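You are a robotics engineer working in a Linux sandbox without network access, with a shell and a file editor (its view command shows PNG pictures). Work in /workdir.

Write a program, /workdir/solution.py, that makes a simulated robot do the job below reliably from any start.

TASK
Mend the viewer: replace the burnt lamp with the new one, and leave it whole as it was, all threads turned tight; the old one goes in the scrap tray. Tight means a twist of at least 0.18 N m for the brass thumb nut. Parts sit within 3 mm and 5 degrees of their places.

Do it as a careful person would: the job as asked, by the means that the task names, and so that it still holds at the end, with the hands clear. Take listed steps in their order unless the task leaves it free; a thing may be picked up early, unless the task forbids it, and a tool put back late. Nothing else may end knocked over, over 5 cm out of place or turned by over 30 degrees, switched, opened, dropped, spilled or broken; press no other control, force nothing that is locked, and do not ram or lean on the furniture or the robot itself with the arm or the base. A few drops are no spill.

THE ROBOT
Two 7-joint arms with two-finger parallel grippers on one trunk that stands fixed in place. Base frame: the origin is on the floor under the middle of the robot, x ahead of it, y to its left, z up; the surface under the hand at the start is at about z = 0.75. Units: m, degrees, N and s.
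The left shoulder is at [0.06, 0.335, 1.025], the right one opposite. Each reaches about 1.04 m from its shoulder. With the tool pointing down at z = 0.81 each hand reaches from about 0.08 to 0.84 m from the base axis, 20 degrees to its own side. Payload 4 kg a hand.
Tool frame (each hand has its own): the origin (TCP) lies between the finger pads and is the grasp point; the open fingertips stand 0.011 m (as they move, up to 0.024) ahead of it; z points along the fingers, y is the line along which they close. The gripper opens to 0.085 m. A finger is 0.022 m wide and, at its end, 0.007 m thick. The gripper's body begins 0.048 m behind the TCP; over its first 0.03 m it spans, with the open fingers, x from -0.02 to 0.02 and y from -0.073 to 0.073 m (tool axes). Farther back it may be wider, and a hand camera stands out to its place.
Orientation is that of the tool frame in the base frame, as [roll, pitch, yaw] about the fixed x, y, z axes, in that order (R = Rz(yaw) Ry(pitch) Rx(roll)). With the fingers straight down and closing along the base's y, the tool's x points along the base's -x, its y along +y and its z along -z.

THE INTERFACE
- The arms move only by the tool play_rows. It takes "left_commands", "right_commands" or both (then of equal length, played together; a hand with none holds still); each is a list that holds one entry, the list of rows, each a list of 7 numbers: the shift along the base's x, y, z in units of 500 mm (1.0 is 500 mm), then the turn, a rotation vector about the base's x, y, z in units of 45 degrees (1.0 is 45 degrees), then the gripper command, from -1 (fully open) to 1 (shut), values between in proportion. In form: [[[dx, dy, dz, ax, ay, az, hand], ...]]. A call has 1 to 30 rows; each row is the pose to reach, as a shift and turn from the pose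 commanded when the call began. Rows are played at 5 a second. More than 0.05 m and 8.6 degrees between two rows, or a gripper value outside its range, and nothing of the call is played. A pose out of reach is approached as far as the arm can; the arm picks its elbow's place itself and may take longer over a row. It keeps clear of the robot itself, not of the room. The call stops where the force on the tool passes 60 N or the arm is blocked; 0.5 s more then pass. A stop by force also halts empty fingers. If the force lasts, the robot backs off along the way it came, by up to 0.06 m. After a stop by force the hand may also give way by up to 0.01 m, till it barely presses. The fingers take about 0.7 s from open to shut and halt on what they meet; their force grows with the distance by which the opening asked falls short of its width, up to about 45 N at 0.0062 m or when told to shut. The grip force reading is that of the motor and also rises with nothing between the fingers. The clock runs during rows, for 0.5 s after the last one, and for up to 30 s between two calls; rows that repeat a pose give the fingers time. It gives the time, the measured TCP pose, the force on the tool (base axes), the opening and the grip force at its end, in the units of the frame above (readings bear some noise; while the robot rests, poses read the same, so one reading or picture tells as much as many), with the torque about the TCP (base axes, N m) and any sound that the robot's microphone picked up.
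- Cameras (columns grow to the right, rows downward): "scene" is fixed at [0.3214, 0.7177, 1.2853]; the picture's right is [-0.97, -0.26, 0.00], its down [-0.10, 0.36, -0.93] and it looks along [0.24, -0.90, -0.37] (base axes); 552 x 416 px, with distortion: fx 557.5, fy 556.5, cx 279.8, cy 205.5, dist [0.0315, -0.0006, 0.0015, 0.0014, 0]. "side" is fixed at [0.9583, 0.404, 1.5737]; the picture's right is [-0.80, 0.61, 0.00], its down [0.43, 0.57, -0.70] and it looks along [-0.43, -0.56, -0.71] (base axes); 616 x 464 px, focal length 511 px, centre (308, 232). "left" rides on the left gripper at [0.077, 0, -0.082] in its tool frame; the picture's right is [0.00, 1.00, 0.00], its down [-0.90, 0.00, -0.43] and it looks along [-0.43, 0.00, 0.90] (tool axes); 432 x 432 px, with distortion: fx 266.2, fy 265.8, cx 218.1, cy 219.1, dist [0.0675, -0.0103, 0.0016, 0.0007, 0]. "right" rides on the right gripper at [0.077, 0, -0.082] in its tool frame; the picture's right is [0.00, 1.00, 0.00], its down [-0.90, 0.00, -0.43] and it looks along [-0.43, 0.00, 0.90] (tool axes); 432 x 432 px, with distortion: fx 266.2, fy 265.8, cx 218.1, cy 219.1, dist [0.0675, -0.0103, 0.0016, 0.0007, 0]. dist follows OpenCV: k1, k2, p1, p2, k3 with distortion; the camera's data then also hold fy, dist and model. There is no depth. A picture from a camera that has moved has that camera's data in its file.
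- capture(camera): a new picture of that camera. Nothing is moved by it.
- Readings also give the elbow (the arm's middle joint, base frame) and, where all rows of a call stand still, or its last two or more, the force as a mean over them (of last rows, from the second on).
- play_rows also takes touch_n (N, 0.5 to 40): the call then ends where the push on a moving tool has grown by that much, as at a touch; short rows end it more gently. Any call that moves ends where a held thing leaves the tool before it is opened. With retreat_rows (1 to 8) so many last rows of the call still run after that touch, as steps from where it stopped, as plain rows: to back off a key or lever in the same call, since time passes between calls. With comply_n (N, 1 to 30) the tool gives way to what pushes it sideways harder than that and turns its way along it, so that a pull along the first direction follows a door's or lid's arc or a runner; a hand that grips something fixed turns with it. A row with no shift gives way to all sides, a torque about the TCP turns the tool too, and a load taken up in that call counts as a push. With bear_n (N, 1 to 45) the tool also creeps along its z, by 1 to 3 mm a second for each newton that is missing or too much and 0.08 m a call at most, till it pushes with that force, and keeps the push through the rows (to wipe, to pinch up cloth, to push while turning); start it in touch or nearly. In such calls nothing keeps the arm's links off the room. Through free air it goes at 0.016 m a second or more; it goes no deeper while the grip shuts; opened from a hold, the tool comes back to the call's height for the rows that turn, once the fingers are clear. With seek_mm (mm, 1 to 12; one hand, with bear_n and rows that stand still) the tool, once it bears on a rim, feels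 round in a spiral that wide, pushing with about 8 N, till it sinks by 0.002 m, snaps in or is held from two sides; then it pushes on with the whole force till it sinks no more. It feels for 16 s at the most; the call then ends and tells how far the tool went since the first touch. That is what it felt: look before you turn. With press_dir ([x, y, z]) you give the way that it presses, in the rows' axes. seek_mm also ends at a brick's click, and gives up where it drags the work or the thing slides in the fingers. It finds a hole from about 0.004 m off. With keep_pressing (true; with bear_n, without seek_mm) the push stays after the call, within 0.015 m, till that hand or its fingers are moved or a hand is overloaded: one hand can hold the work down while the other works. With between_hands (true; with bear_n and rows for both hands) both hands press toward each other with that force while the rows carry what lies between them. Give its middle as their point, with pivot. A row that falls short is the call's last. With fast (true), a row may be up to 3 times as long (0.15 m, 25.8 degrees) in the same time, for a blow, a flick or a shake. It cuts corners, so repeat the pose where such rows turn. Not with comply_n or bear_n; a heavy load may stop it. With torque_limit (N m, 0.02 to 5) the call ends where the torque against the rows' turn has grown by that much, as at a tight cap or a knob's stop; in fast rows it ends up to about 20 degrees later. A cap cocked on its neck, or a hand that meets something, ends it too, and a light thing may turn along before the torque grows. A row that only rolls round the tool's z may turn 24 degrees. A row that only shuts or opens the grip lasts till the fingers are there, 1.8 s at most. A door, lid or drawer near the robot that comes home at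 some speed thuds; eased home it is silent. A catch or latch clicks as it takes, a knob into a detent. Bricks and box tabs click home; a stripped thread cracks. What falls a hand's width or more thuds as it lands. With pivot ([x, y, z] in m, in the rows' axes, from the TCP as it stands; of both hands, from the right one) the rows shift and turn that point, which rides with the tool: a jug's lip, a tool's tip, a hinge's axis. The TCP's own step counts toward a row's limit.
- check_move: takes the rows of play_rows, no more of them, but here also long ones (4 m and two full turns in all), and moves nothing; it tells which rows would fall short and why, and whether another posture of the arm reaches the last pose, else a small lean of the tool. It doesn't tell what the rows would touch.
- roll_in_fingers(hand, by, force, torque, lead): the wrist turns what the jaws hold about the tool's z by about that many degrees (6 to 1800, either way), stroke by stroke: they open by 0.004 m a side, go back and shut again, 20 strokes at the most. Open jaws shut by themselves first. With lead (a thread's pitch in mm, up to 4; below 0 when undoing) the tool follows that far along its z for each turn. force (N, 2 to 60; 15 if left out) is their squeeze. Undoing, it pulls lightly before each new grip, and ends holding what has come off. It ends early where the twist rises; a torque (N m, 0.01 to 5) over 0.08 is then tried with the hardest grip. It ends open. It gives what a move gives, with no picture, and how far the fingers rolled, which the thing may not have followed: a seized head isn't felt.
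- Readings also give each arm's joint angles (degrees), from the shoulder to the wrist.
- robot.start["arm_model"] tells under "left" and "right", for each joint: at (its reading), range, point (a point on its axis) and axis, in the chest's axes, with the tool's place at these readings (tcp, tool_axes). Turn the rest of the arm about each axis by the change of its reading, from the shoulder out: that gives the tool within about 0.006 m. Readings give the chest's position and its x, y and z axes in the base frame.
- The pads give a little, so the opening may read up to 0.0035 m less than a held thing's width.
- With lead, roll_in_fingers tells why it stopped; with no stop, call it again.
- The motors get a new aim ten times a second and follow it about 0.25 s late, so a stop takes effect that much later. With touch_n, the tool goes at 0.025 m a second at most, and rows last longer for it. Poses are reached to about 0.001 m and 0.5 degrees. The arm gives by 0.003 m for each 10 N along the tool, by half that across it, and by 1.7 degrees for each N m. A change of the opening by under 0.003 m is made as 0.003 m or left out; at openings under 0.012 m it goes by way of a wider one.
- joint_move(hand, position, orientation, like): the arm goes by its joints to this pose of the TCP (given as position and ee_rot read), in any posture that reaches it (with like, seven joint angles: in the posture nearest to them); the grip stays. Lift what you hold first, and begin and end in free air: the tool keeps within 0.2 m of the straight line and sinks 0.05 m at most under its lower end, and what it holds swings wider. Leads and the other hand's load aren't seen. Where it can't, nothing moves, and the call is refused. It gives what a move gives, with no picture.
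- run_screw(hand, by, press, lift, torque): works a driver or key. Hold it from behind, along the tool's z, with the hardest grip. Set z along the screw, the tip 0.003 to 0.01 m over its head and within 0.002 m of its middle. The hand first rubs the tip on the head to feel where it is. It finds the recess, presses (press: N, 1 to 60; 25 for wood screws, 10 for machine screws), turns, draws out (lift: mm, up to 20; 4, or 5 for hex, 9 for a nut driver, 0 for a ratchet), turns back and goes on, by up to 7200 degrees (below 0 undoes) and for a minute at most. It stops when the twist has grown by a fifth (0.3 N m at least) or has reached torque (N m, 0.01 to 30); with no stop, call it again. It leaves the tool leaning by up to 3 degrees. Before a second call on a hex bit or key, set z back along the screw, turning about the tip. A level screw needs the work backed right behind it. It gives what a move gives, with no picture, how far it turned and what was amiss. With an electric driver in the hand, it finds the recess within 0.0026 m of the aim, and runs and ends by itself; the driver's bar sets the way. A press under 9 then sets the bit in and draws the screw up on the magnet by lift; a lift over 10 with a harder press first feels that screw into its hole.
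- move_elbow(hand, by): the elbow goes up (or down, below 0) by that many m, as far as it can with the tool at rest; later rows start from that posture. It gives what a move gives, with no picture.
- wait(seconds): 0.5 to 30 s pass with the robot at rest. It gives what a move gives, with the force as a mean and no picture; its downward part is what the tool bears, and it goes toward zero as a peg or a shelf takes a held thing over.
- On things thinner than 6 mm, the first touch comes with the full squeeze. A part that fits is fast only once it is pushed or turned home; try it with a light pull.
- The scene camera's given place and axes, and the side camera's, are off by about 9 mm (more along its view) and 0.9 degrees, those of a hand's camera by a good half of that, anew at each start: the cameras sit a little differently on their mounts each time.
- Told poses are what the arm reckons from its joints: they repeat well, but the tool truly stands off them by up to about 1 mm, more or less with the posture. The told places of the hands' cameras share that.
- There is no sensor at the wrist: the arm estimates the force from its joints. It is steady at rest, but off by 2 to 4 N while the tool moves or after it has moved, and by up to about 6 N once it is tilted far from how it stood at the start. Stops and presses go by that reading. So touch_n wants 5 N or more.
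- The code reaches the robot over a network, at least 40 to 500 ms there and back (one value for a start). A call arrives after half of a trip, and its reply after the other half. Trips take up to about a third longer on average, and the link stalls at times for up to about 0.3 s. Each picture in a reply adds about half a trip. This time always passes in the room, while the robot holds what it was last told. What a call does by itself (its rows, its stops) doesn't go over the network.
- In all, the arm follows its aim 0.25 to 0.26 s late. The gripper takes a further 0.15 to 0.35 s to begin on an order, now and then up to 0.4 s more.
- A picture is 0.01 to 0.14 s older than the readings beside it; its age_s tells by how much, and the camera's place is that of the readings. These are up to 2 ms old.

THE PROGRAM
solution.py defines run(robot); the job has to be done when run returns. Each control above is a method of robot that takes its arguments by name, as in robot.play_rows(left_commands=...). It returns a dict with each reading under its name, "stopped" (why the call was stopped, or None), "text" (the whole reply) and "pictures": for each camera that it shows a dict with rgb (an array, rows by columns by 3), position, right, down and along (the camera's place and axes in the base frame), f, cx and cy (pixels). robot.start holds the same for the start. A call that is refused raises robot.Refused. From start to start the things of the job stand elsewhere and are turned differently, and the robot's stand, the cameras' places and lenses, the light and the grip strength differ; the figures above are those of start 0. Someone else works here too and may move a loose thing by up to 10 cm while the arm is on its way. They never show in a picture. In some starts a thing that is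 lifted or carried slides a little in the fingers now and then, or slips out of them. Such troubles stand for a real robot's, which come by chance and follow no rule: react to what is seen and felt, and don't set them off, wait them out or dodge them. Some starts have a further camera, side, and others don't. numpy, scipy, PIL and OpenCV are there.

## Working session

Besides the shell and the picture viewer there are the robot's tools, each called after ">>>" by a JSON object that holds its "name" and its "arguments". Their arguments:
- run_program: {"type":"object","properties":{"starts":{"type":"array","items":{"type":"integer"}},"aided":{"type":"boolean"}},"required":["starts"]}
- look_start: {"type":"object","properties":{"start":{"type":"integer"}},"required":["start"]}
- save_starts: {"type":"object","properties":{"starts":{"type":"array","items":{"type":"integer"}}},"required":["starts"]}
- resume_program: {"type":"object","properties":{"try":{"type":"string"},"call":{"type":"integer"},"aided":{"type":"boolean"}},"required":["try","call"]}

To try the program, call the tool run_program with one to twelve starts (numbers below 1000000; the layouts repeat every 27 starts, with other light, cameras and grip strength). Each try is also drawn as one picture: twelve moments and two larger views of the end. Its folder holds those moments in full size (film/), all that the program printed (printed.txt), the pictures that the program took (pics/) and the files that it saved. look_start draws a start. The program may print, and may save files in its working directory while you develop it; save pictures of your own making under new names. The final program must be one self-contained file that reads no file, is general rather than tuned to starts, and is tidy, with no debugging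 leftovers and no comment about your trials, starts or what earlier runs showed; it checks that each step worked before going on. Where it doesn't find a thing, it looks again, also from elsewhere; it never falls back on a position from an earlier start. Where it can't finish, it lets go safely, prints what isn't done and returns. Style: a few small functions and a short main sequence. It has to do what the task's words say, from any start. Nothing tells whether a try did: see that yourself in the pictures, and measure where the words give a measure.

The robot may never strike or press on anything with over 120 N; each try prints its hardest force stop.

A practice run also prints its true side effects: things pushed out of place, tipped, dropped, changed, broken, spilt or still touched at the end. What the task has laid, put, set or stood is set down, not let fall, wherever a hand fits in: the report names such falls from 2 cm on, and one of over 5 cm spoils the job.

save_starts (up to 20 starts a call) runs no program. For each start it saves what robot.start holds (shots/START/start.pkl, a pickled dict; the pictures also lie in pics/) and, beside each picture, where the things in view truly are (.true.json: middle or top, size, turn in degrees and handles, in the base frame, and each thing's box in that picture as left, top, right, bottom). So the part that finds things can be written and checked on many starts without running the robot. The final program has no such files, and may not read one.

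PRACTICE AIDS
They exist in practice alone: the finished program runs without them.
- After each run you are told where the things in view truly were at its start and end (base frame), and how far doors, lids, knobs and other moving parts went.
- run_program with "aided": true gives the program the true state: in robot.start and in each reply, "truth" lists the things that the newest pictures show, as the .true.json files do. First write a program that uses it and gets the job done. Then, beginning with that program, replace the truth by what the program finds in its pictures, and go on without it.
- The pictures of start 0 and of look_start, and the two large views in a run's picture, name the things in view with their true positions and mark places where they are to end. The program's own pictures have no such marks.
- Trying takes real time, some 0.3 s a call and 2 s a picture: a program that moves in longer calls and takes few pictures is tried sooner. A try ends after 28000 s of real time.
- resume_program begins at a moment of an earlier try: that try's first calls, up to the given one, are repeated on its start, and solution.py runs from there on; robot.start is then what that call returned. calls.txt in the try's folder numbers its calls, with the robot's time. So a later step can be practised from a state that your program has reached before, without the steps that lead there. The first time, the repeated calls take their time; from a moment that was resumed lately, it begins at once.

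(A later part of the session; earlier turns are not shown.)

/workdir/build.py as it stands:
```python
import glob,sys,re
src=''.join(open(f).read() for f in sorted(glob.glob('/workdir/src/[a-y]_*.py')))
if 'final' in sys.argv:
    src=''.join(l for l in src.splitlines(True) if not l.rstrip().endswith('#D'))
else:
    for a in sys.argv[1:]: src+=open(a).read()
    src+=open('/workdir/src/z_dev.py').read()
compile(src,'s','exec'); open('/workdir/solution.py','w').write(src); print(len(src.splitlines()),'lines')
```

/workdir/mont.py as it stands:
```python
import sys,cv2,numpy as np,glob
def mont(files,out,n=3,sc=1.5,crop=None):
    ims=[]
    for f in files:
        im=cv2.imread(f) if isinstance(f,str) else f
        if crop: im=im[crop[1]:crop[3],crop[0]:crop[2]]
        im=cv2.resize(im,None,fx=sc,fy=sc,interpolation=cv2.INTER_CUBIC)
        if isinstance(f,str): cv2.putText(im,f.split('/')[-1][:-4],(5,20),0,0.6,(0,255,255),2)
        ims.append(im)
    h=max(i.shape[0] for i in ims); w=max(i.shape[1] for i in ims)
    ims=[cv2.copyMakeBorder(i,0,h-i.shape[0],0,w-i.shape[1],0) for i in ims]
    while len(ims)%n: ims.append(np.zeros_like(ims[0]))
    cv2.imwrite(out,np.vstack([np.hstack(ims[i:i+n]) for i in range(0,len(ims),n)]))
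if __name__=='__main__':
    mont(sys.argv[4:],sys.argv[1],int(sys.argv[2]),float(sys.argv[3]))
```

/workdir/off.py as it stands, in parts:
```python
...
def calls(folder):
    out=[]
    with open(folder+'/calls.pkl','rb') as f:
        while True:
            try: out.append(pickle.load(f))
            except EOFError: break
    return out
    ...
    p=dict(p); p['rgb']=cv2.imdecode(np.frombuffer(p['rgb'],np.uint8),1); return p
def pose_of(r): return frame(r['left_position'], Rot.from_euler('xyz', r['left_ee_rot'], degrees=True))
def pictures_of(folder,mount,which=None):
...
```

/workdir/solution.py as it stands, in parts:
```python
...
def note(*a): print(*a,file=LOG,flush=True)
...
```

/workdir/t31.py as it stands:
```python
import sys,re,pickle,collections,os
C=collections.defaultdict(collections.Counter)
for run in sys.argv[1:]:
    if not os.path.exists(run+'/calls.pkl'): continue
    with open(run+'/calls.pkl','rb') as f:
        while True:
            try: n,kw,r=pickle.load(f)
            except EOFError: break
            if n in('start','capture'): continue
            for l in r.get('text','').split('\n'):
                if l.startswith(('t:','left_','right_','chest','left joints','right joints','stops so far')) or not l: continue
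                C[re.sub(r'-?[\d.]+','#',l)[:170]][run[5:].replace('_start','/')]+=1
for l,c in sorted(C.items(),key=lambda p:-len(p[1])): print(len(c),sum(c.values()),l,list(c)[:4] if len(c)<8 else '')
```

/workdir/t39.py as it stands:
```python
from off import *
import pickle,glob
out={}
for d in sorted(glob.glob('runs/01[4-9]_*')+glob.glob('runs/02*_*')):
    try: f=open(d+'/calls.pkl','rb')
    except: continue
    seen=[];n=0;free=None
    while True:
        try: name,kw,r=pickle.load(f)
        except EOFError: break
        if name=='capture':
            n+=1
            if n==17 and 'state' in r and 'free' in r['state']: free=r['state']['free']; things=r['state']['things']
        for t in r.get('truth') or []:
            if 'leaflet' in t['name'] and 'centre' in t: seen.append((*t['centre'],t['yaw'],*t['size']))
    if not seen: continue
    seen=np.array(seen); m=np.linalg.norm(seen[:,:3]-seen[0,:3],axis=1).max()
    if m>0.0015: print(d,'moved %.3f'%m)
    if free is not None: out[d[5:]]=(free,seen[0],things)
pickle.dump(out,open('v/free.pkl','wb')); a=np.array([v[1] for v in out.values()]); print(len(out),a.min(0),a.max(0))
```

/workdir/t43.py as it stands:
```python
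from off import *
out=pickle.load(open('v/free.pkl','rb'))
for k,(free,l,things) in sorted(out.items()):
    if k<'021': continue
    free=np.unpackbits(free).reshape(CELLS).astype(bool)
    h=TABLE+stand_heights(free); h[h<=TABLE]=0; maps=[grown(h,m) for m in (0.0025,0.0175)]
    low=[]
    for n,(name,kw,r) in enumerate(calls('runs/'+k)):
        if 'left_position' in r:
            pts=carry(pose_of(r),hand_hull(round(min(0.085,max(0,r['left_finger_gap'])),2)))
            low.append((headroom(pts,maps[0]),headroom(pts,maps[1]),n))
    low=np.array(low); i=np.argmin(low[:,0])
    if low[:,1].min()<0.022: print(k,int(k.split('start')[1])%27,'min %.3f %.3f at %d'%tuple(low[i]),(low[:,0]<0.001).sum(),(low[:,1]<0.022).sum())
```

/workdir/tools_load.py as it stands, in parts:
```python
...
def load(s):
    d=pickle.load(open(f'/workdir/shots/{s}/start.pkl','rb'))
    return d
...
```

```bash
cd /workdir; python3 t39.py | tail -6; sed -i "s/k<'021'/k<'028'/" t43.py; python3 t43.py; python3 t31.py runs/028_* | cut -c1-220 | head -30; for s in 219 214 242; do grep -B12 -A3 "mishap" runs/028_start$s/log.txt | cut -c1-170 | sed 's/  */ /g' | head -20; echo; done
```

```text
runs/015_start66 moved 0.869
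runs/021_start133 moved 0.002
runs/027_start215 moved 0.010
runs/027_start219 moved 0.270
103 [   0.807   -0.148    0.883 -110.       0.42     0.193    0.265] [  1.014   0.157   0.883 -73.      0.42    0.193   0.265]
8 8 right hand out of reach, approached as far as the arm can: row # 
8 49 stopped in row # (left hand): the torque grew by the amount asked; the commanded pose is now the measured one 
2 2 stopped in row # (left hand): the held thing left the tool; the commanded pose is now the measured one ['028/214', '028/242']
1 1 stopped in row # (left hand): the force on the tool changed by as much as was asked; the commanded pose now lies on the row's line, as far along as the tool got ['028/226']
 pic 87 call 361
FIT confirm bridge 0.68 [0.5612 0.0241 0.87 ] tilt 0.0 moved [0. 0. 0.] err [0.2 0.1 0. ] tilt 0 dyaw -0.1
plan nut into its place ((np.float64(0.040689628532450534), np.float64(197.41694223938), 0.0), array([0. , 0. , 0.0161]), 0.03, np.float64(1.2134978464133028e-07))
== nut into its place
plan nut into its place ((np.float64(0.040689628532450534), np.float64(197.41694223938), 0.0), array([0. , 0. , 0.0161]), 0.03, np.float64(1.2134978464133028e-07))
 m t627.8 [0.4498 0.1314 0.82 ] y197 l0.0 e0.0 err [ 0. 0. -0.9] r[0.2 0.2 0.1] F[-1.2 0.6 -0.5] gap 0.0852 
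 pic 88 call 363
FIT confirm nut 0.79 [0.4498 0.1316 0.75 ] tilt 0.0 moved [0. 0.2 0. ] err [-0.2 -0.4 0.5] tilt 0 dyaw 0.0
plan nut into its place ((np.float64(0.04074633713453605), np.float64(197.44529657226917), 0.0), array([0. , 0. , 0.0161]), 0.03, np.float64(1.2087208851674e-07))
 m t629.4 [0.4498 0.1316 0.82 ] y197 l0.0 e0.0 err [ 0.2 -0.1 0.3] r[0.2 0.1 0.1] F[-1.1 -0.3 -1.1] gap 0.0439 
 m t632.3 [0.4498 0.1316 0.76 ] y197 l0.0 e0.0 err [-0.5 1.1 -0.7] r[0.2 0.1 0.1] F[-0.5 1.4 1. ] gap 0.0439 {'touch_n': 10} 
 m t633.7 [0.4498 0.1316 0.76 ] y197 l0.0 e0.0 err [ 0.4 0.6 -0.5] r[0.2 0.1 0.1] F[-3.8 2. 0.7] gap 0.0000 
!! mishap the fingers missed the nut
 m t634.9 [0.4498 0.1316 0.76 ] y197 l0.0 e0.0 err [ 0.3 0.7 -0.5] r[0.2 0.1 0.1] F[-4. 2.2 0.7] gap 0.0140 
 m t635.6 [0.4498 0.1316 0.766 ] y197 l0.0 e0.0 err [-0. 0.5 -0.1] r[0.2 0.1 0.1] F[-2.4 1.3 -2.5] gap 0.0140 
 m t638.4 [0.4498 0.1316 1.08 ] y166 l12.0 e0.0 err [-0.9 0.3 0.2] r[ 0.1 -0.2 0.1] F[-2.1 0.9 -1.2] gap 0.0848 

plan nut into its place ((np.float64(0.14921711687450795), np.float64(236.11203823157416), 0.0), array([0. , 0. , 0.0161]), 0.03, np.float64(-2.0805036868220325e-07
== nut into its place
plan nut into its place ((np.float64(0.14921711687450795), np.float64(236.11203823157416), 0.0), array([0. , 0. , 0.0161]), 0.03, np.float64(-2.0805036868220325e-07
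 m t788.8 [0.6592 0.2943 0.82 ] y236 l0.0 e0.0 err [-0.1 -0.9 -0. ] r[-0.1 0.2 -0. ] F[-0.7 2.3 -0.5] gap 0.0851 
 pic 100 call 433
FIT confirm nut 0.73 [0.6594 0.2948 0.75 ] tilt 0.0 moved [0.2 0.5 0. ] err [0.4 0.8 0.5] tilt 0 dyaw 0.0
plan nut into its place ((np.float64(0.09111851602246358), np.float64(236.1607739287818), 0.0), array([0. , 0. , 0.0161]), 0.03, np.float64(-1.9919967496245685e-07)
 m t790.3 [0.6594 0.2948 0.82 ] y236 l0.0 e0.0 err [-0.5 -0.9 -0.1] r[0. 0.2 0. ] F[-0.4 1.8 -1.4] gap 0.0446 
 m t793.3 [0.6594 0.2948 0.76 ] y236 l0.0 e0.0 err [-0.6 0.1 -1.2] r[-0.1 0.3 0. ] F[1.6 0.9 0.7] gap 0.0446 {'touch_n': 10} 
 m t795.0 [0.6594 0.2948 0.76 ] y236 l0.0 e0.0 err [-0.4 -0.6 -0.3] r[-0.1 0.3 0. ] F[1.1 0.9 0.9] gap 0.0290 
 pic 101 call 437
 m t796.5 [0.6594 0.2948 0.782 ] y236 l0.0 e0.0 err [-0.2 -0.1 -0.3] r[-0.1 0.3 0. ] F[0.4 0.1 2.1] gap 0.0000 stopped in row 2 (left hand): the held thing left the t
!! mishap the part slipped out of the fingers
 m t797.9 [0.6591 0.2947 0.7817] y236 l0.0 e0.0 err [ 0.1 0.1 -0. ] r[-0.1 0.3 0. ] F[0.3 0.1 2.1] gap 0.0139 
 m t800.5 [0.6591 0.2947 1.08 ] y178 l12.0 e0.0 err [ 0.5 -0.1 0.2] r[ 0. 0. -0.2] F[-0.1 0.8 0. ] gap 0.0851 
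 pic 102 call 441

 m t533.0 [ 0.5986 -0.0591 0.8666] y225 l-0.0 e0.0 err [-0.1 0.3 -0.8] r[0.4 0.1 0.2] F[0.3 2.1 0.1] gap 0.0848 
 m t537.0 [0.4504 0.2049 0.817 ] y90 l0.0 e0.0 err [-0.1 0.2 -0.3] r[-0.2 -0.5 -0.1] F[-0.2 0.6 1. ] gap 0.0848 
 pic 60 call 273
FIT confirm plate 0.68 [0.4503 0.2053 0.75 ] tilt 0.0 moved [-0.1 0.4 0. ] err [0.3 1.3 0. ] tilt 0 dyaw 0.1
plan plate into its place ((np.float64(0.09172322161432138), np.float64(90.14631012215185), 0), array([0. , 0. , 0.0164]), 0.05, np.float64(-2.538479728596461e-07))
 m t538.4 [0.4503 0.2053 0.817 ] y90 l0.0 e0.0 err [ 0.2 -0.4 -0.3] r[-0.1 -0.4 -0. ] F[-0.2 -0.7 0.3] gap 0.0640 
 m t541.4 [0.4503 0.2053 0.757 ] y90 l0.0 e0.0 err [ 0.1 0.1 -0.6] r[-0.1 -0.4 -0. ] F[-0.9 -0.4 1.3] gap 0.0640 {'touch_n': 10} 
 m t543.1 [0.4503 0.2053 0.757 ] y90 l0.0 e0.0 err [-0.2 0.1 -0.3] r[-0.1 -0.4 0.1] F[0.1 0.7 1.2] gap 0.0500 
 pic 61 call 277
plate check 0.66
 m t544.2 [0.4503 0.2053 0.779 ] y90 l0.0 e0.0 err [0.3 0.3 0.3] r[-0.1 -0.4 0.1] F[ 1. 2.4 -1.5] gap 0.0480 
 m t544.8 [ 0.5138 -0.0284 0.928 ] y90 l-0.0 e0.0 err [ -61.9 229.6 -149.1] r[-0.1 -0.4 0.7] F[-1.6 1.6 0.3] gap 0.0188 stopped in row 1 (left hand): the held thin
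!! mishap the part slipped out of the fingers
 m t546.1 [0.452 0.2012 0.7789] y90 l-0.0 e0.0 err [-0. 0. -0.] r[-0.3 0.1 -0. ] F[-0.8 2.5 0.2] gap 0.0328 
 m t547.0 [0.452 0.2012 0.8 ] y90 l-0.0 e0.0 err [-0.1 -0.3 0.1] r[-0.3 -0. -0. ] F[ 0.2 2. -0.1] gap 0.0328 
 m t549.7 [0.4521 0.2012 1.08 ] y171 l12.0 e0.0 err [-0.4 -0.2 0.7] r[-0.2 -0.1 0.3] F[-0.4 -0.3 -0.3] gap 0.0848 
```

```bash
cd /workdir && cat > t44.py <<'E'
from off import *
import pickle,glob,collections
names=collections.Counter()
for d in sorted(glob.glob('runs/01[4-9]_*')+glob.glob('runs/0[23]*_*')):
    try: f=open(d+'/calls.pkl','rb')
    except: continue
    seen=collections.defaultdict(list)
    while True:
        try: name,kw,r=pickle.load(f)
        except EOFError: break
        for t in r.get('truth') or []:
            if 'centre' in t: names[t['name']]+=1
            if 'centre' in t and any(w in t['name'] for w in ('cup','tray','base')): seen[t['name']].append((*t['centre'],t['yaw']))
    out=[]
    for k,v in seen.items():
        v=np.array(v); m=np.linalg.norm(v[-1,:3]-v[0,:3])
        if m>(0.0015 if 'cup' in k else 0.006): out.append('%s %.3f'%(k,m))
    if out: print(d[5:],out)
print(names)
E
python3 t44.py
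```

```text
015_start66 ['red catch cup 0.033']
015_start72 ['viewer base 0.021']
020_start122 ['yellow catch cup 0.033']
024_start138 ['green catch cup 0.040']
024_start144 ['green catch cup 0.003']
024_start146 ['scrap tray 0.480']
024_start150 ['scrap tray 0.018']
024_start158 ['scrap tray 0.015']
025_start165 ['yellow catch cup 0.037']
Counter({'black spacer sleeve': 125458, 'brass thumb nut': 125458, 'viewer base': 62729, 'lamp': 62729, 'white diffuser': 62729, 'stage plate': 62729, 'camera bridge': 62729, 'scrap tray': 54146, 'leaflet': 45938, 'yellow catch cup': 27481, 'green catch cup': 26124, 'red catch cup': 24383, 'stepped roller': 15173, 'burnt lamp': 10809, 'roller rest': 6100, 'sorter bed': 1})
```

```bash
cd /workdir && cat > t45.py <<'E'
from off import *
import sys
for run in sys.argv[1:]:
    last={}; prev=None; seenat={}
    for n,(name,kw,r) in enumerate(calls('runs/'+run)):
        for t in r.get('truth') or []:
            if 'cup' in t['name'] and 'centre' in t:
                k=t['name']
                if k in last and np.linalg.norm(np.subtract(t['centre'],last[k]))>0.002: print(run,n,'last seen',seenat[k],k,last[k],t['centre'],t['size'],'hand',prev,r.get('left_position'),r.get('left_ee_rot'))
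                last[k]=t['centre']; seenat[k]=n
        prev=r.get('left_position',prev)
E
python3 t45.py 020_start122 024_start138 025_start165 024_start144 015_start66 | cut -c1-260
```

```text
020_start122 77 last seen 76 yellow catch cup [0.655, 0.485, 0.771] [0.633, 0.509, 0.771] [0.054, 0.052, 0.042] hand [0.7185, 0.1043, 0.951] [0.7188, 0.1564, 0.9297] [180.0, 0.1, 93.1]
024_start138 75 last seen 30 green catch cup [0.515, 0.485, 0.771] [0.52, 0.525, 0.771] [0.054, 0.052, 0.042] hand [0.6282, 0.0417, 0.9501] [0.5884, 0.1061, 0.9] [180.0, -0.3, 65.4]
025_start165 75 last seen 30 yellow catch cup [0.605, 0.485, 0.771] [0.612, 0.521, 0.771] [0.054, 0.052, 0.042] hand [0.6285, 0.0427, 0.9508] [0.5884, 0.1067, 0.9007] [179.9, -0.2, 65.7]
024_start144 176 last seen 174 green catch cup [0.565, 0.485, 0.771] [0.565, 0.488, 0.771] [0.054, 0.052, 0.042] hand [0.6771, 0.0805, 0.9586] [0.6893, 0.1324, 0.9369] [-179.8, 0.1, 24.2]
015_start66 78 last seen 23 red catch cup [0.745, 0.485, 0.771] [0.771, 0.506, 0.771] [0.054, 0.052, 0.042] hand [0.6325, 0.4705, 0.8936] None None
```

```bash
cd /workdir && python3 build.py final && awk 'length>120' solution.py | head; python3 -m pyflakes solution.py 2>&1 | head; grep -c "#D\|note(" solution.py; cp solution.py v/final_029.py; rm -rf v/src_029; cp -r src v/src_029; diff v/final_026.py solution.py
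```

```text
1554 lines
python3.13: No module named pyflakes
0
656a657
> STAND, SLOPE = (0.42, 0.193, 0.265), 1.7    # the leaflet's stand: its width, depth and height, and its board's rise
680a682,698
> def stand_heights(free):
>     """How high the leaflet's stand rises over the table. It is found as the notch that it leaves in the free mat."""
>     def own(points, yaw):
>         back, side = np.moveaxis(points[..., :2] @ spin(yaw).as_matrix()[:2, :2], -1, 0)
>         return back, np.maximum(abs(back - depth / 2) - depth / 2, abs(side) - width / 2)
> 
>     (width, depth, height), fits = STAND, []
>     for yaw in range(-30, 31):
>         outside = own(GRID[:241, :241] - GRID[120, 120], yaw)[1]
>         fit = cv2.filter2D(np.float32(free), -1, np.sign(outside) * (outside < 0.02), borderType=cv2.BORDER_CONSTANT)
>         fit *= GRID[..., 0] > 0.6
>         fits.append((fit.max(), yaw, np.argmax(fit)))
>     _, yaw, front = max(fits)
>     back, outside = own(GRID - GRID.reshape(-1, 3)[front], yaw)
>     return np.float32(np.clip(SLOPE * back, 0, height) * (outside < 0.03) * ~free)
> 
> 
697c715
<         self.mount, self.free = np.eye(4), np.zeros(CELLS, bool)
---
>         self.mount, self.free, self.ground = np.eye(4), np.zeros(CELLS, bool), np.full(CELLS, TABLE + 0.2, np.float32)
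748c766,769
<         """Mark as free what these pictures show of the mat, and the ground under known things."""
---
>         """Mark as free what these pictures show of the mat, and the ground under known things.
> 
>         Whatever is not free counts as a slope that rises from its outline.
>         """
753a775,776
>         inside = cv2.distanceTransform(np.uint8(~self.free), cv2.DIST_L2, 3) * CELL
>         self.ground = TABLE + np.maximum(np.minimum(SLOPE * inside, 0.2), stand_heights(self.free))
756,758c779,780
<         """The height map. Whatever is not free counts as a slope that rises from its outline."""
<         inside = cv2.distanceTransform(np.uint8(~self.free), cv2.DIST_L2, 3) * CELL
<         heights = np.maximum(TABLE + np.minimum(1.7 * inside, 0.2), tops(self.things(*without)))
---
>         """The height map of the bench without these things."""
>         heights = np.maximum(self.ground, tops(self.things(*without)))
```

>>> {"name": "run_program", "arguments": {"starts": [320,321,322,323,324,325,326,327,328,329,330,331]}}

```text
start 320: the program ran to its end; ended at 1024 s after 529 calls; force stops 0; side effects: none; picture: runs/029_start320/film.png
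truly, at the start (base frame, m): viewer base middle [0.539, -0.014, 0.821], turned -88.0 degrees; lamp middle [0.51, 0.12, 0.763], turned 90.0 degrees; white diffuser middle [0.539, -0.014, 0.79], turned -88.0 degrees; stage plate middle [0.539, -0.014, 0.814], turned -88.0 degrees; camera bridge middle [0.539, -0.014, 0.901], turned -88.0 degrees; black spacer sleeve middle [0.537, 0.056, 0.845], turned -88.0 degrees; black spacer sleeve middle [0.54, -0.084, 0.845], turned -88.0 degrees; brass thumb nut middle [0.537, 0.056, 0.889], turned -88.0 degrees; brass thumb nut middle [0.54, -0.084, 0.889], turned -88.0 degrees; scrap tray top [0.57, -0.265, 0.753], turned 90.0 degrees
truly, at the end (base frame, m): viewer base middle [0.539, -0.014, 0.821], turned -88.0 degrees; lamp middle [0.539, -0.014, 0.785], turned 170.0 degrees; white diffuser middle [0.539, -0.014, 0.79], turned -89.0 degrees; stage plate middle [0.539, -0.014, 0.814], turned -88.0 degrees; camera bridge middle [0.538, -0.014, 0.901], turned -89.0 degrees; black spacer sleeve middle [0.537, 0.056, 0.845], turned -90.0 degrees; black spacer sleeve middle [0.54, -0.084, 0.845], turned -83.0 degrees; brass thumb nut middle [0.537, 0.056, 0.889], turned 147.0 degrees; brass thumb nut middle [0.54, -0.084, 0.89], turned -39.0 degrees; burnt lamp middle [0.57, -0.266, 0.766], turned -87.0 degrees; scrap tray top [0.57, -0.265, 0.753], turned 90.0 degrees; scrap tray middle [0.57, -0.265, 0.77], turned -90.0 degrees; leaflet middle [0.88, -0.113, 0.883], turned -110.0 degrees

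start 321: the program ran to its end; ended at 1088 s after 534 calls; force stops 0; side effects: none; picture: runs/029_start321/film.png
truly, at the start (base frame, m): viewer base middle [0.693, 0.142, 0.821], turned -64.0 degrees; lamp middle [0.54, 0.03, 0.763], turned -12.0 degrees; white diffuser middle [0.693, 0.142, 0.79], turned -64.0 degrees; stage plate middle [0.693, 0.142, 0.814], turned -64.0 degrees; camera bridge middle [0.693, 0.142, 0.901], turned -64.0 degrees; black spacer sleeve middle [0.662, 0.205, 0.845], turned -64.0 degrees; black spacer sleeve middle [0.724, 0.079, 0.845], turned -64.0 degrees; brass thumb nut middle [0.662, 0.205, 0.889], turned -64.0 degrees; brass thumb nut middle [0.724, 0.079, 0.889], turned -64.0 degrees; scrap tray top [0.567, -0.101, 0.753], turned 47.0 degrees
truly, at the end (base frame, m): viewer base middle [0.692, 0.142, 0.821], turned -64.0 degrees; lamp middle [0.693, 0.142, 0.785], turned 109.0 degrees; white diffuser middle [0.692, 0.142, 0.79], turned 41.0 degrees; stage plate middle [0.692, 0.142, 0.814], turned -64.0 degrees; camera bridge middle [0.691, 0.142, 0.901], turned -64.0 degrees; black spacer sleeve middle [0.661, 0.205, 0.845], turned -61.0 degrees; black spacer sleeve middle [0.722, 0.079, 0.845], turned -64.0 degrees; brass thumb nut middle [0.662, 0.205, 0.889], turned 173.0 degrees; brass thumb nut middle [0.723, 0.079, 0.889], turned 71.0 degrees; burnt lamp middle [0.568, -0.101, 0.766], turned -58.0 degrees; scrap tray top [0.567, -0.101, 0.753], turned 47.0 degrees; leaflet middle [0.917, -0.051, 0.883], turned -83.0 degrees; scrap tray middle [0.567, -0.101, 0.77], turned -133.0 degrees
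Starting over: the diffuser is not where it should be.

start 322: the program ran to its end; ended at 1008 s after 526 calls; force stops 0; side effects: none; picture: runs/029_start322/film.png
truly, at the start (base frame, m): viewer base middle [0.623, 0.104, 0.821], turned -97.0 degrees; lamp middle [0.457, 0.028, 0.763], turned 143.0 degrees; white diffuser middle [0.623, 0.104, 0.79], turned -97.0 degrees; stage plate middle [0.623, 0.104, 0.814], turned -97.0 degrees; camera bridge middle [0.623, 0.104, 0.901], turned -97.0 degrees; black spacer sleeve middle [0.632, 0.173, 0.845], turned -97.0 degrees; black spacer sleeve middle [0.615, 0.035, 0.845], turned -97.0 degrees; brass thumb nut middle [0.632, 0.173, 0.889], turned -97.0 degrees; brass thumb nut middle [0.615, 0.035, 0.889], turned -97.0 degrees; scrap tray top [0.581, -0.089, 0.753], turned -18.0 degrees; scrap tray middle [0.581, -0.089, 0.77], turned 162.0 degrees
truly, at the end (base frame, m): viewer base middle [0.623, 0.104, 0.821], turned -97.0 degrees; lamp middle [0.624, 0.104, 0.785], turned -125.0 degrees; white diffuser middle [0.624, 0.104, 0.79], turned -98.0 degrees; stage plate middle [0.624, 0.104, 0.814], turned -97.0 degrees; camera bridge middle [0.623, 0.105, 0.901], turned -97.0 degrees; black spacer sleeve middle [0.632, 0.174, 0.845], turned -97.0 degrees; black spacer sleeve middle [0.614, 0.034, 0.845], turned -98.0 degrees; brass thumb nut middle [0.632, 0.174, 0.889], turned 150.0 degrees; brass thumb nut middle [0.615, 0.035, 0.89], turned -110.0 degrees; burnt lamp middle [0.582, -0.09, 0.766], turned -129.0 degrees; scrap tray top [0.581, -0.089, 0.753], turned -18.0 degrees; scrap tray middle [0.581, -0.089, 0.77], turned 162.0 degrees; leaflet middle [0.861, 0.048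, 0.883], turned -81.0 degrees

start 323: the program ran to its end; ended at 1068 s after 545 calls; force stops 0; side effects: none; picture: runs/029_start323/film.png
truly, at the start (base frame, m): viewer base middle [0.598, -0.06, 0.821], turned -90.0 degrees; lamp middle [0.417, 0.044, 0.763], turned 65.0 degrees; white diffuser middle [0.598, -0.06, 0.79], turned -90.0 degrees; stage plate middle [0.598, -0.06, 0.814], turned -90.0 degrees; camera bridge middle [0.598, -0.06, 0.901], turned -90.0 degrees; black spacer sleeve middle [0.599, 0.01, 0.845], turned -90.0 degrees; black spacer sleeve middle [0.598, -0.13, 0.845], turned -90.0 degrees; brass thumb nut middle [0.599, 0.01, 0.889], turned -90.0 degrees; brass thumb nut middle [0.598, -0.13, 0.889], turned -90.0 degrees; scrap tray top [0.52, -0.265, 0.753], turned 90.0 degrees; scrap tray middle [0.52, -0.265, 0.77], turned -90.0 degrees
truly, at the end (base frame, m): viewer base middle [0.598, -0.06, 0.821], turned -90.0 degrees; lamp middle [0.598, -0.059, 0.785], turned 170.0 degrees; white diffuser middle [0.598, -0.059, 0.79], turned -90.0 degrees; stage plate middle [0.597, -0.059, 0.814], turned -90.0 degrees; camera bridge middle [0.597, -0.06, 0.901], turned -91.0 degrees; black spacer sleeve middle [0.598, 0.01, 0.845], turned -90.0 degrees; black spacer sleeve middle [0.597, -0.13, 0.845], turned -91.0 degrees; brass thumb nut middle [0.598, 0.01, 0.889], turned 153.0 degrees; brass thumb nut middle [0.597, -0.13, 0.89], turned -94.0 degrees; burnt lamp middle [0.52, -0.266, 0.766], turned -62.0 degrees; scrap tray top [0.52, -0.265, 0.753], turned 90.0 degrees; leaflet middle [0.816, -0.145, 0.883], turned -78.0 degrees; scrap tray middle [0.52, -0.265, 0.77], turned -90.0 degrees
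Starting over: the plate is not where it should be.

start 324: the program ran to its end; ended at 1049 s after 530 calls; force stops 0; side effects: none; picture: runs/029_start324/film.png
truly, at the start (base frame, m): viewer base middle [0.482, -0.01, 0.821], turned -60.0 degrees; lamp middle [0.593, -0.215, 0.763], turned 90.0 degrees; white diffuser middle [0.482, -0.01, 0.79], turned -60.0 degrees; stage plate middle [0.482, -0.01, 0.814], turned -60.0 degrees; camera bridge middle [0.482, -0.01, 0.901], turned -60.0 degrees; black spacer sleeve middle [0.447, 0.05, 0.845], turned -60.0 degrees; black spacer sleeve middle [0.517, -0.071, 0.845], turned -60.0 degrees; brass thumb nut middle [0.447, 0.05, 0.889], turned -60.0 degrees; brass thumb nut middle [0.517, -0.071, 0.889], turned -60.0 degrees; scrap tray top [0.73, -0.007, 0.753], turned -44.0 degrees; green catch cup middle [0.565, 0.435, 0.771], turned -90.0 degrees
truly, at the end (base frame, m): viewer base middle [0.482, -0.01, 0.821], turned -60.0 degrees; lamp middle [0.482, -0.009, 0.785], turned -161.0 degrees; white diffuser middle [0.482, -0.009, 0.79], turned -60.0 degrees; stage plate middle [0.482, -0.009, 0.814], turned -60.0 degrees; camera bridge middle [0.482, -0.01, 0.901], turned -60.0 degrees; black spacer sleeve middle [0.447, 0.05, 0.845], turned -59.0 degrees; black spacer sleeve middle [0.517, -0.071, 0.845], turned -61.0 degrees; brass thumb nut middle [0.447, 0.051, 0.889], turned -35.0 degrees; brass thumb nut middle [0.517, -0.07, 0.89], turned -2.0 degrees; burnt lamp middle [0.731, -0.006, 0.766], turned -17.0 degrees; scrap tray top [0.73, -0.007, 0.753], turned -44.0 degrees; scrap tray middle [0.73, -0.007, 0.77], turned 136.0 degrees

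start 325: the program ran to its end; ended at 1038 s after 523 calls; force stops 0; side effects: none; picture: runs/029_start325/film.png
truly, at the start (base frame, m): viewer base middle [0.728, 0.144, 0.821], turned -102.0 degrees; lamp middle [0.489, 0.106, 0.763], turned 128.0 degrees; white diffuser middle [0.728, 0.144, 0.79], turned -102.0 degrees; stage plate middle [0.728, 0.144, 0.814], turned -102.0 degrees; camera bridge middle [0.728, 0.144, 0.901], turned -102.0 degrees; black spacer sleeve middle [0.742, 0.213, 0.845], turned -102.0 degrees; black spacer sleeve middle [0.713, 0.076, 0.845], turned -102.0 degrees; brass thumb nut middle [0.742, 0.213, 0.889], turned -102.0 degrees; brass thumb nut middle [0.713, 0.076, 0.889], turned -102.0 degrees; scrap tray top [0.66, -0.135, 0.753], turned -133.0 degrees; scrap tray middle [0.66, -0.135, 0.77], turned 47.0 degrees
truly, at the end (base frame, m): viewer base middle [0.728, 0.144, 0.821], turned -102.0 degrees; lamp middle [0.728, 0.144, 0.785], turned -146.0 degrees; white diffuser middle [0.728, 0.145, 0.79], turned -102.0 degrees; stage plate middle [0.728, 0.144, 0.814], turned -102.0 degrees; camera bridge middle [0.728, 0.145, 0.901], turned -102.0 degrees; black spacer sleeve middle [0.742, 0.213, 0.845], turned -104.0 degrees; black spacer sleeve middle [0.713, 0.077, 0.845], turned -102.0 degrees; brass thumb nut middle [0.742, 0.213, 0.889], turned 143.0 degrees; brass thumb nut middle [0.714, 0.076, 0.89], turned -73.0 degrees; burnt lamp middle [0.661, -0.136, 0.766], turned -94.0 degrees; scrap tray top [0.66, -0.135, 0.753], turned -133.0 degrees; scrap tray middle [0.66, -0.135, 0.77], turned 47.0 degrees; leaflet middle [1.014, 0.066, 0.883], turned -94.0 degrees

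start 326: the program ran to its end; ended at 970 s after 522 calls; force stops 0; side effects: none; picture: runs/029_start326/film.png
truly, at the start (base frame, m): viewer base middle [0.642, 0.112, 0.821], turned -43.0 degrees; lamp middle [0.671, -0.107, 0.763], turned -168.0 degrees; white diffuser middle [0.642, 0.112, 0.79], turned -43.0 degrees; stage plate middle [0.642, 0.112, 0.814], turned -43.0 degrees; camera bridge middle [0.642, 0.112, 0.901], turned -43.0 degrees; black spacer sleeve middle [0.591, 0.16, 0.845], turned -43.0 degrees; black spacer sleeve middle [0.693, 0.064, 0.845], turned -43.0 degrees; brass thumb nut middle [0.591, 0.16, 0.889], turned -43.0 degrees; brass thumb nut middle [0.693, 0.064, 0.889], turned -43.0 degrees; scrap tray top [0.57, -0.215, 0.753], turned 90.0 degrees
truly, at the end (base frame, m): viewer base middle [0.642, 0.112, 0.821], turned -43.0 degrees; lamp middle [0.642, 0.112, 0.785], turned -34.0 degrees; white diffuser middle [0.642, 0.112, 0.79], turned -43.0 degrees; stage plate middle [0.641, 0.112, 0.814], turned -43.0 degrees; camera bridge middle [0.641, 0.111, 0.901], turned -43.0 degrees; black spacer sleeve middle [0.591, 0.159, 0.845], turned -43.0 degrees; black spacer sleeve middle [0.693, 0.064, 0.845], turned -41.0 degrees; brass thumb nut middle [0.59, 0.16, 0.889], turned -30.0 degrees; brass thumb nut middle [0.693, 0.064, 0.89], turned 19.0 degrees; burnt lamp middle [0.572, -0.215, 0.766], turned -36.0 degrees; scrap tray top [0.57, -0.215, 0.753], turned 90.0 degrees; leaflet middle [0.918, -0.07, 0.883], turned -77.0 degrees; scrap tray middle [0.57, -0.215, 0.77], turned -90.0 degrees

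start 327: the program ran to its end; ended at 991 s after 534 calls; force stops 0; side effects: none; picture: runs/029_start327/film.png
truly, at the start (base frame, m): viewer base middle [0.561, 0.024, 0.821], turned -165.0 degrees; lamp middle [0.643, 0.178, 0.763], turned 99.0 degrees; white diffuser middle [0.561, 0.024, 0.79], turned -165.0 degrees; stage plate middle [0.561, 0.024, 0.814], turned -165.0 degrees; camera bridge middle [0.561, 0.024, 0.901], turned -165.0 degrees; black spacer sleeve middle [0.628, 0.042, 0.845], turned -165.0 degrees; black spacer sleeve middle [0.493, 0.006, 0.845], turned -165.0 degrees; brass thumb nut middle [0.628, 0.042, 0.889], turned -165.0 degrees; brass thumb nut middle [0.493, 0.006, 0.889], turned -165.0 degrees; scrap tray top [0.52, -0.215, 0.753], turned 90.0 degrees; scrap tray middle [0.52, -0.215, 0.77], turned -90.0 degrees
truly, at the end (base frame, m): viewer base middle [0.561, 0.024, 0.821], turned -165.0 degrees; lamp middle [0.561, 0.025, 0.785], turned 107.0 degrees; white diffuser middle [0.561, 0.024, 0.79], turned -166.0 degrees; stage plate middle [0.561, 0.025, 0.814], turned -165.0 degrees; camera bridge middle [0.561, 0.025, 0.901], turned -165.0 degrees; black spacer sleeve middle [0.629, 0.043, 0.845], turned -164.0 degrees; black spacer sleeve middle [0.493, 0.007, 0.845], turned -166.0 degrees; brass thumb nut middle [0.628, 0.042, 0.889], turned 154.0 degrees; brass thumb nut middle [0.493, 0.006, 0.889], turned -141.0 degrees; burnt lamp middle [0.52, -0.214, 0.766], turned -168.0 degrees; scrap tray top [0.52, -0.215, 0.753], turned 90.0 degrees; scrap tray middle [0.52, -0.215, 0.77], turned -90.0 degrees; leaflet middle [0.858, -0.081, 0.883], turned -73.0 degrees

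start 328: the program ran to its end; ended at 1327 s after 613 calls; force stops 0; side effects: none; picture: runs/029_start328/film.png
truly, at the start (base frame, m): viewer base middle [0.664, -0.021, 0.821], turned -171.0 degrees; lamp middle [0.76, 0.163, 0.763], turned 111.0 degrees; white diffuser middle [0.664, -0.021, 0.79], turned -171.0 degrees; stage plate middle [0.664, -0.021, 0.814], turned -171.0 degrees; camera bridge middle [0.664, -0.021, 0.901], turned -171.0 degrees; black spacer sleeve middle [0.733, -0.01, 0.845], turned -171.0 degrees; black spacer sleeve middle [0.594, -0.031, 0.845], turned -171.0 degrees; brass thumb nut middle [0.733, -0.01, 0.889], turned -171.0 degrees; brass thumb nut middle [0.594, -0.031, 0.889], turned -171.0 degrees; scrap tray top [0.57, -0.265, 0.753], turned 90.0 degrees; scrap tray middle [0.57, -0.265, 0.77], turned -90.0 degrees
truly, at the end (base frame, m): viewer base middle [0.664, -0.021, 0.821], turned -171.0 degrees; lamp middle [0.664, -0.021, 0.785], turned 123.0 degrees; white diffuser middle [0.664, -0.021, 0.79], turned -171.0 degrees; stage plate middle [0.664, -0.021, 0.814], turned -171.0 degrees; camera bridge middle [0.664, -0.021, 0.901], turned -172.0 degrees; black spacer sleeve middle [0.734, -0.01, 0.845], turned -169.0 degrees; black spacer sleeve middle [0.594, -0.031, 0.845], turned -171.0 degrees; brass thumb nut middle [0.733, -0.01, 0.889], turned -171.0 degrees; brass thumb nut middle [0.595, -0.031, 0.889], turned -145.0 degrees; burnt lamp middle [0.57, -0.266, 0.766], turned -84.0 degrees; scrap tray top [0.57, -0.265, 0.753], turned 90.0 degrees; scrap tray middle [0.57, -0.265, 0.77], turned -90.0 degrees; leaflet middle [0.931, 0.053, 0.883], turned -87.0 degrees
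Starting over: the fingers missed the new lamp.

start 329: the program ran to its end; ended at 1198 s after 577 calls; force stops 0; side effects: none; picture: runs/029_start329/film.png
truly, at the start (base frame, m): viewer base middle [0.672, -0.024, 0.821], turned -109.0 degrees; lamp middle [0.548, -0.014, 0.763], turned -68.0 degrees; white diffuser middle [0.672, -0.024, 0.79], turned -109.0 degrees; stage plate middle [0.672, -0.024, 0.814], turned -109.0 degrees; camera bridge middle [0.672, -0.024, 0.901], turned -109.0 degrees; black spacer sleeve middle [0.695, 0.042, 0.845], turned -109.0 degrees; black spacer sleeve middle [0.65, -0.091, 0.845], turned -109.0 degrees; brass thumb nut middle [0.695, 0.042, 0.889], turned -109.0 degrees; brass thumb nut middle [0.65, -0.091, 0.889], turned -109.0 degrees; scrap tray top [0.523, -0.156, 0.753], turned -87.0 degrees; scrap tray middle [0.523, -0.156, 0.77], turned 93.0 degrees
truly, at the end (base frame, m): viewer base middle [0.673, -0.025, 0.821], turned -109.0 degrees; lamp middle [0.673, -0.025, 0.785], turned 11.0 degrees; white diffuser middle [0.673, -0.025, 0.79], turned -109.0 degrees; stage plate middle [0.673, -0.024, 0.814], turned -108.0 degrees; camera bridge middle [0.673, -0.024, 0.901], turned -109.0 degrees; black spacer sleeve middle [0.695, 0.042, 0.845], turned -109.0 degrees; black spacer sleeve middle [0.651, -0.091, 0.845], turned -109.0 degrees; brass thumb nut middle [0.695, 0.042, 0.889], turned 170.0 degrees; brass thumb nut middle [0.651, -0.091, 0.89], turned -62.0 degrees; burnt lamp middle [0.524, -0.157, 0.766], turned -80.0 degrees; scrap tray top [0.523, -0.156, 0.753], turned -87.0 degrees; leaflet middle [0.864, -0.092, 0.883], turned -88.0 degrees; scrap tray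 middle [0.523, -0.156, 0.77], turned 93.0 degrees

start 330: the program ran to its end; ended at 1054 s after 547 calls; force stops 0; side effects: none; picture: runs/029_start330/film.png
truly, at the start (base frame, m): viewer base middle [0.583, 0.149, 0.821], turned -81.0 degrees; lamp middle [0.426, 0.109, 0.763], turned -47.0 degrees; white diffuser middle [0.583, 0.149, 0.79], turned -81.0 degrees; stage plate middle [0.583, 0.149, 0.814], turned -81.0 degrees; camera bridge middle [0.583, 0.149, 0.901], turned -81.0 degrees; black spacer sleeve middle [0.572, 0.218, 0.845], turned -81.0 degrees; black spacer sleeve middle [0.593, 0.08, 0.845], turned -81.0 degrees; brass thumb nut middle [0.572, 0.218, 0.889], turned -81.0 degrees; brass thumb nut middle [0.593, 0.08, 0.889], turned -81.0 degrees; scrap tray top [0.602, -0.117, 0.753], turned 82.0 degrees
truly, at the end (base frame, m): viewer base middle [0.583, 0.149, 0.821], turned -81.0 degrees; lamp middle [0.582, 0.15, 0.785], turned 41.0 degrees; white diffuser middle [0.582, 0.149, 0.79], turned -81.0 degrees; stage plate middle [0.582, 0.149, 0.814], turned -81.0 degrees; camera bridge middle [0.582, 0.149, 0.901], turned -82.0 degrees; black spacer sleeve middle [0.571, 0.219, 0.845], turned -42.0 degrees; black spacer sleeve middle [0.592, 0.08, 0.845], turned -88.0 degrees; brass thumb nut middle [0.572, 0.218, 0.889], turned 169.0 degrees; brass thumb nut middle [0.593, 0.08, 0.89], turned -70.0 degrees; burnt lamp middle [0.604, -0.119, 0.766], turned -94.0 degrees; scrap tray top [0.602, -0.117, 0.753], turned 82.0 degrees; scrap tray middle [0.602, -0.117, 0.77], turned -98.0 degrees; leaflet middle [0.867, -0.088, 0.883], turned -85.0 degrees
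Starting over: the part slipped out of the fingers.

start 331: the program ran to its end; ended at 1041 s after 523 calls; force stops 0; side effects: none; picture: runs/029_start331/film.png
truly, at the start (base frame, m): viewer base middle [0.552, 0.067, 0.821], turned -81.0 degrees; lamp middle [0.741, 0.07, 0.763], turned 169.0 degrees; white diffuser middle [0.552, 0.067, 0.79], turned -81.0 degrees; stage plate middle [0.552, 0.067, 0.814], turned -81.0 degrees; camera bridge middle [0.552, 0.067, 0.901], turned -81.0 degrees; black spacer sleeve middle [0.541, 0.136, 0.845], turned -81.0 degrees; black spacer sleeve middle [0.564, -0.002, 0.845], turned -81.0 degrees; brass thumb nut middle [0.541, 0.136, 0.889], turned -81.0 degrees; brass thumb nut middle [0.564, -0.002, 0.889], turned -81.0 degrees; scrap tray top [0.52, -0.215, 0.753], turned 90.0 degrees; scrap tray middle [0.52, -0.215, 0.77], turned -90.0 degrees
truly, at the end (base frame, m): viewer base middle [0.552, 0.067, 0.821], turned -81.0 degrees; lamp middle [0.552, 0.067, 0.785], turned -101.0 degrees; white diffuser middle [0.552, 0.067, 0.79], turned -81.0 degrees; stage plate middle [0.552, 0.068, 0.814], turned -81.0 degrees; camera bridge middle [0.552, 0.068, 0.901], turned -81.0 degrees; black spacer sleeve middle [0.541, 0.137, 0.845], turned -80.0 degrees; black spacer sleeve middle [0.562, -0.002, 0.845], turned -82.0 degrees; brass thumb nut middle [0.541, 0.137, 0.889], turned 51.0 degrees; brass thumb nut middle [0.563, -0.002, 0.89], turned -4.0 degrees; burnt lamp middle [0.521, -0.216, 0.766], turned -88.0 degrees; scrap tray top [0.52, -0.215, 0.753], turned 90.0 degrees; scrap tray middle [0.52, -0.215, 0.77], turned -90.0 degrees; leaflet middle [0.892, 0.104, 0.883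], turned -93.0 degrees
```

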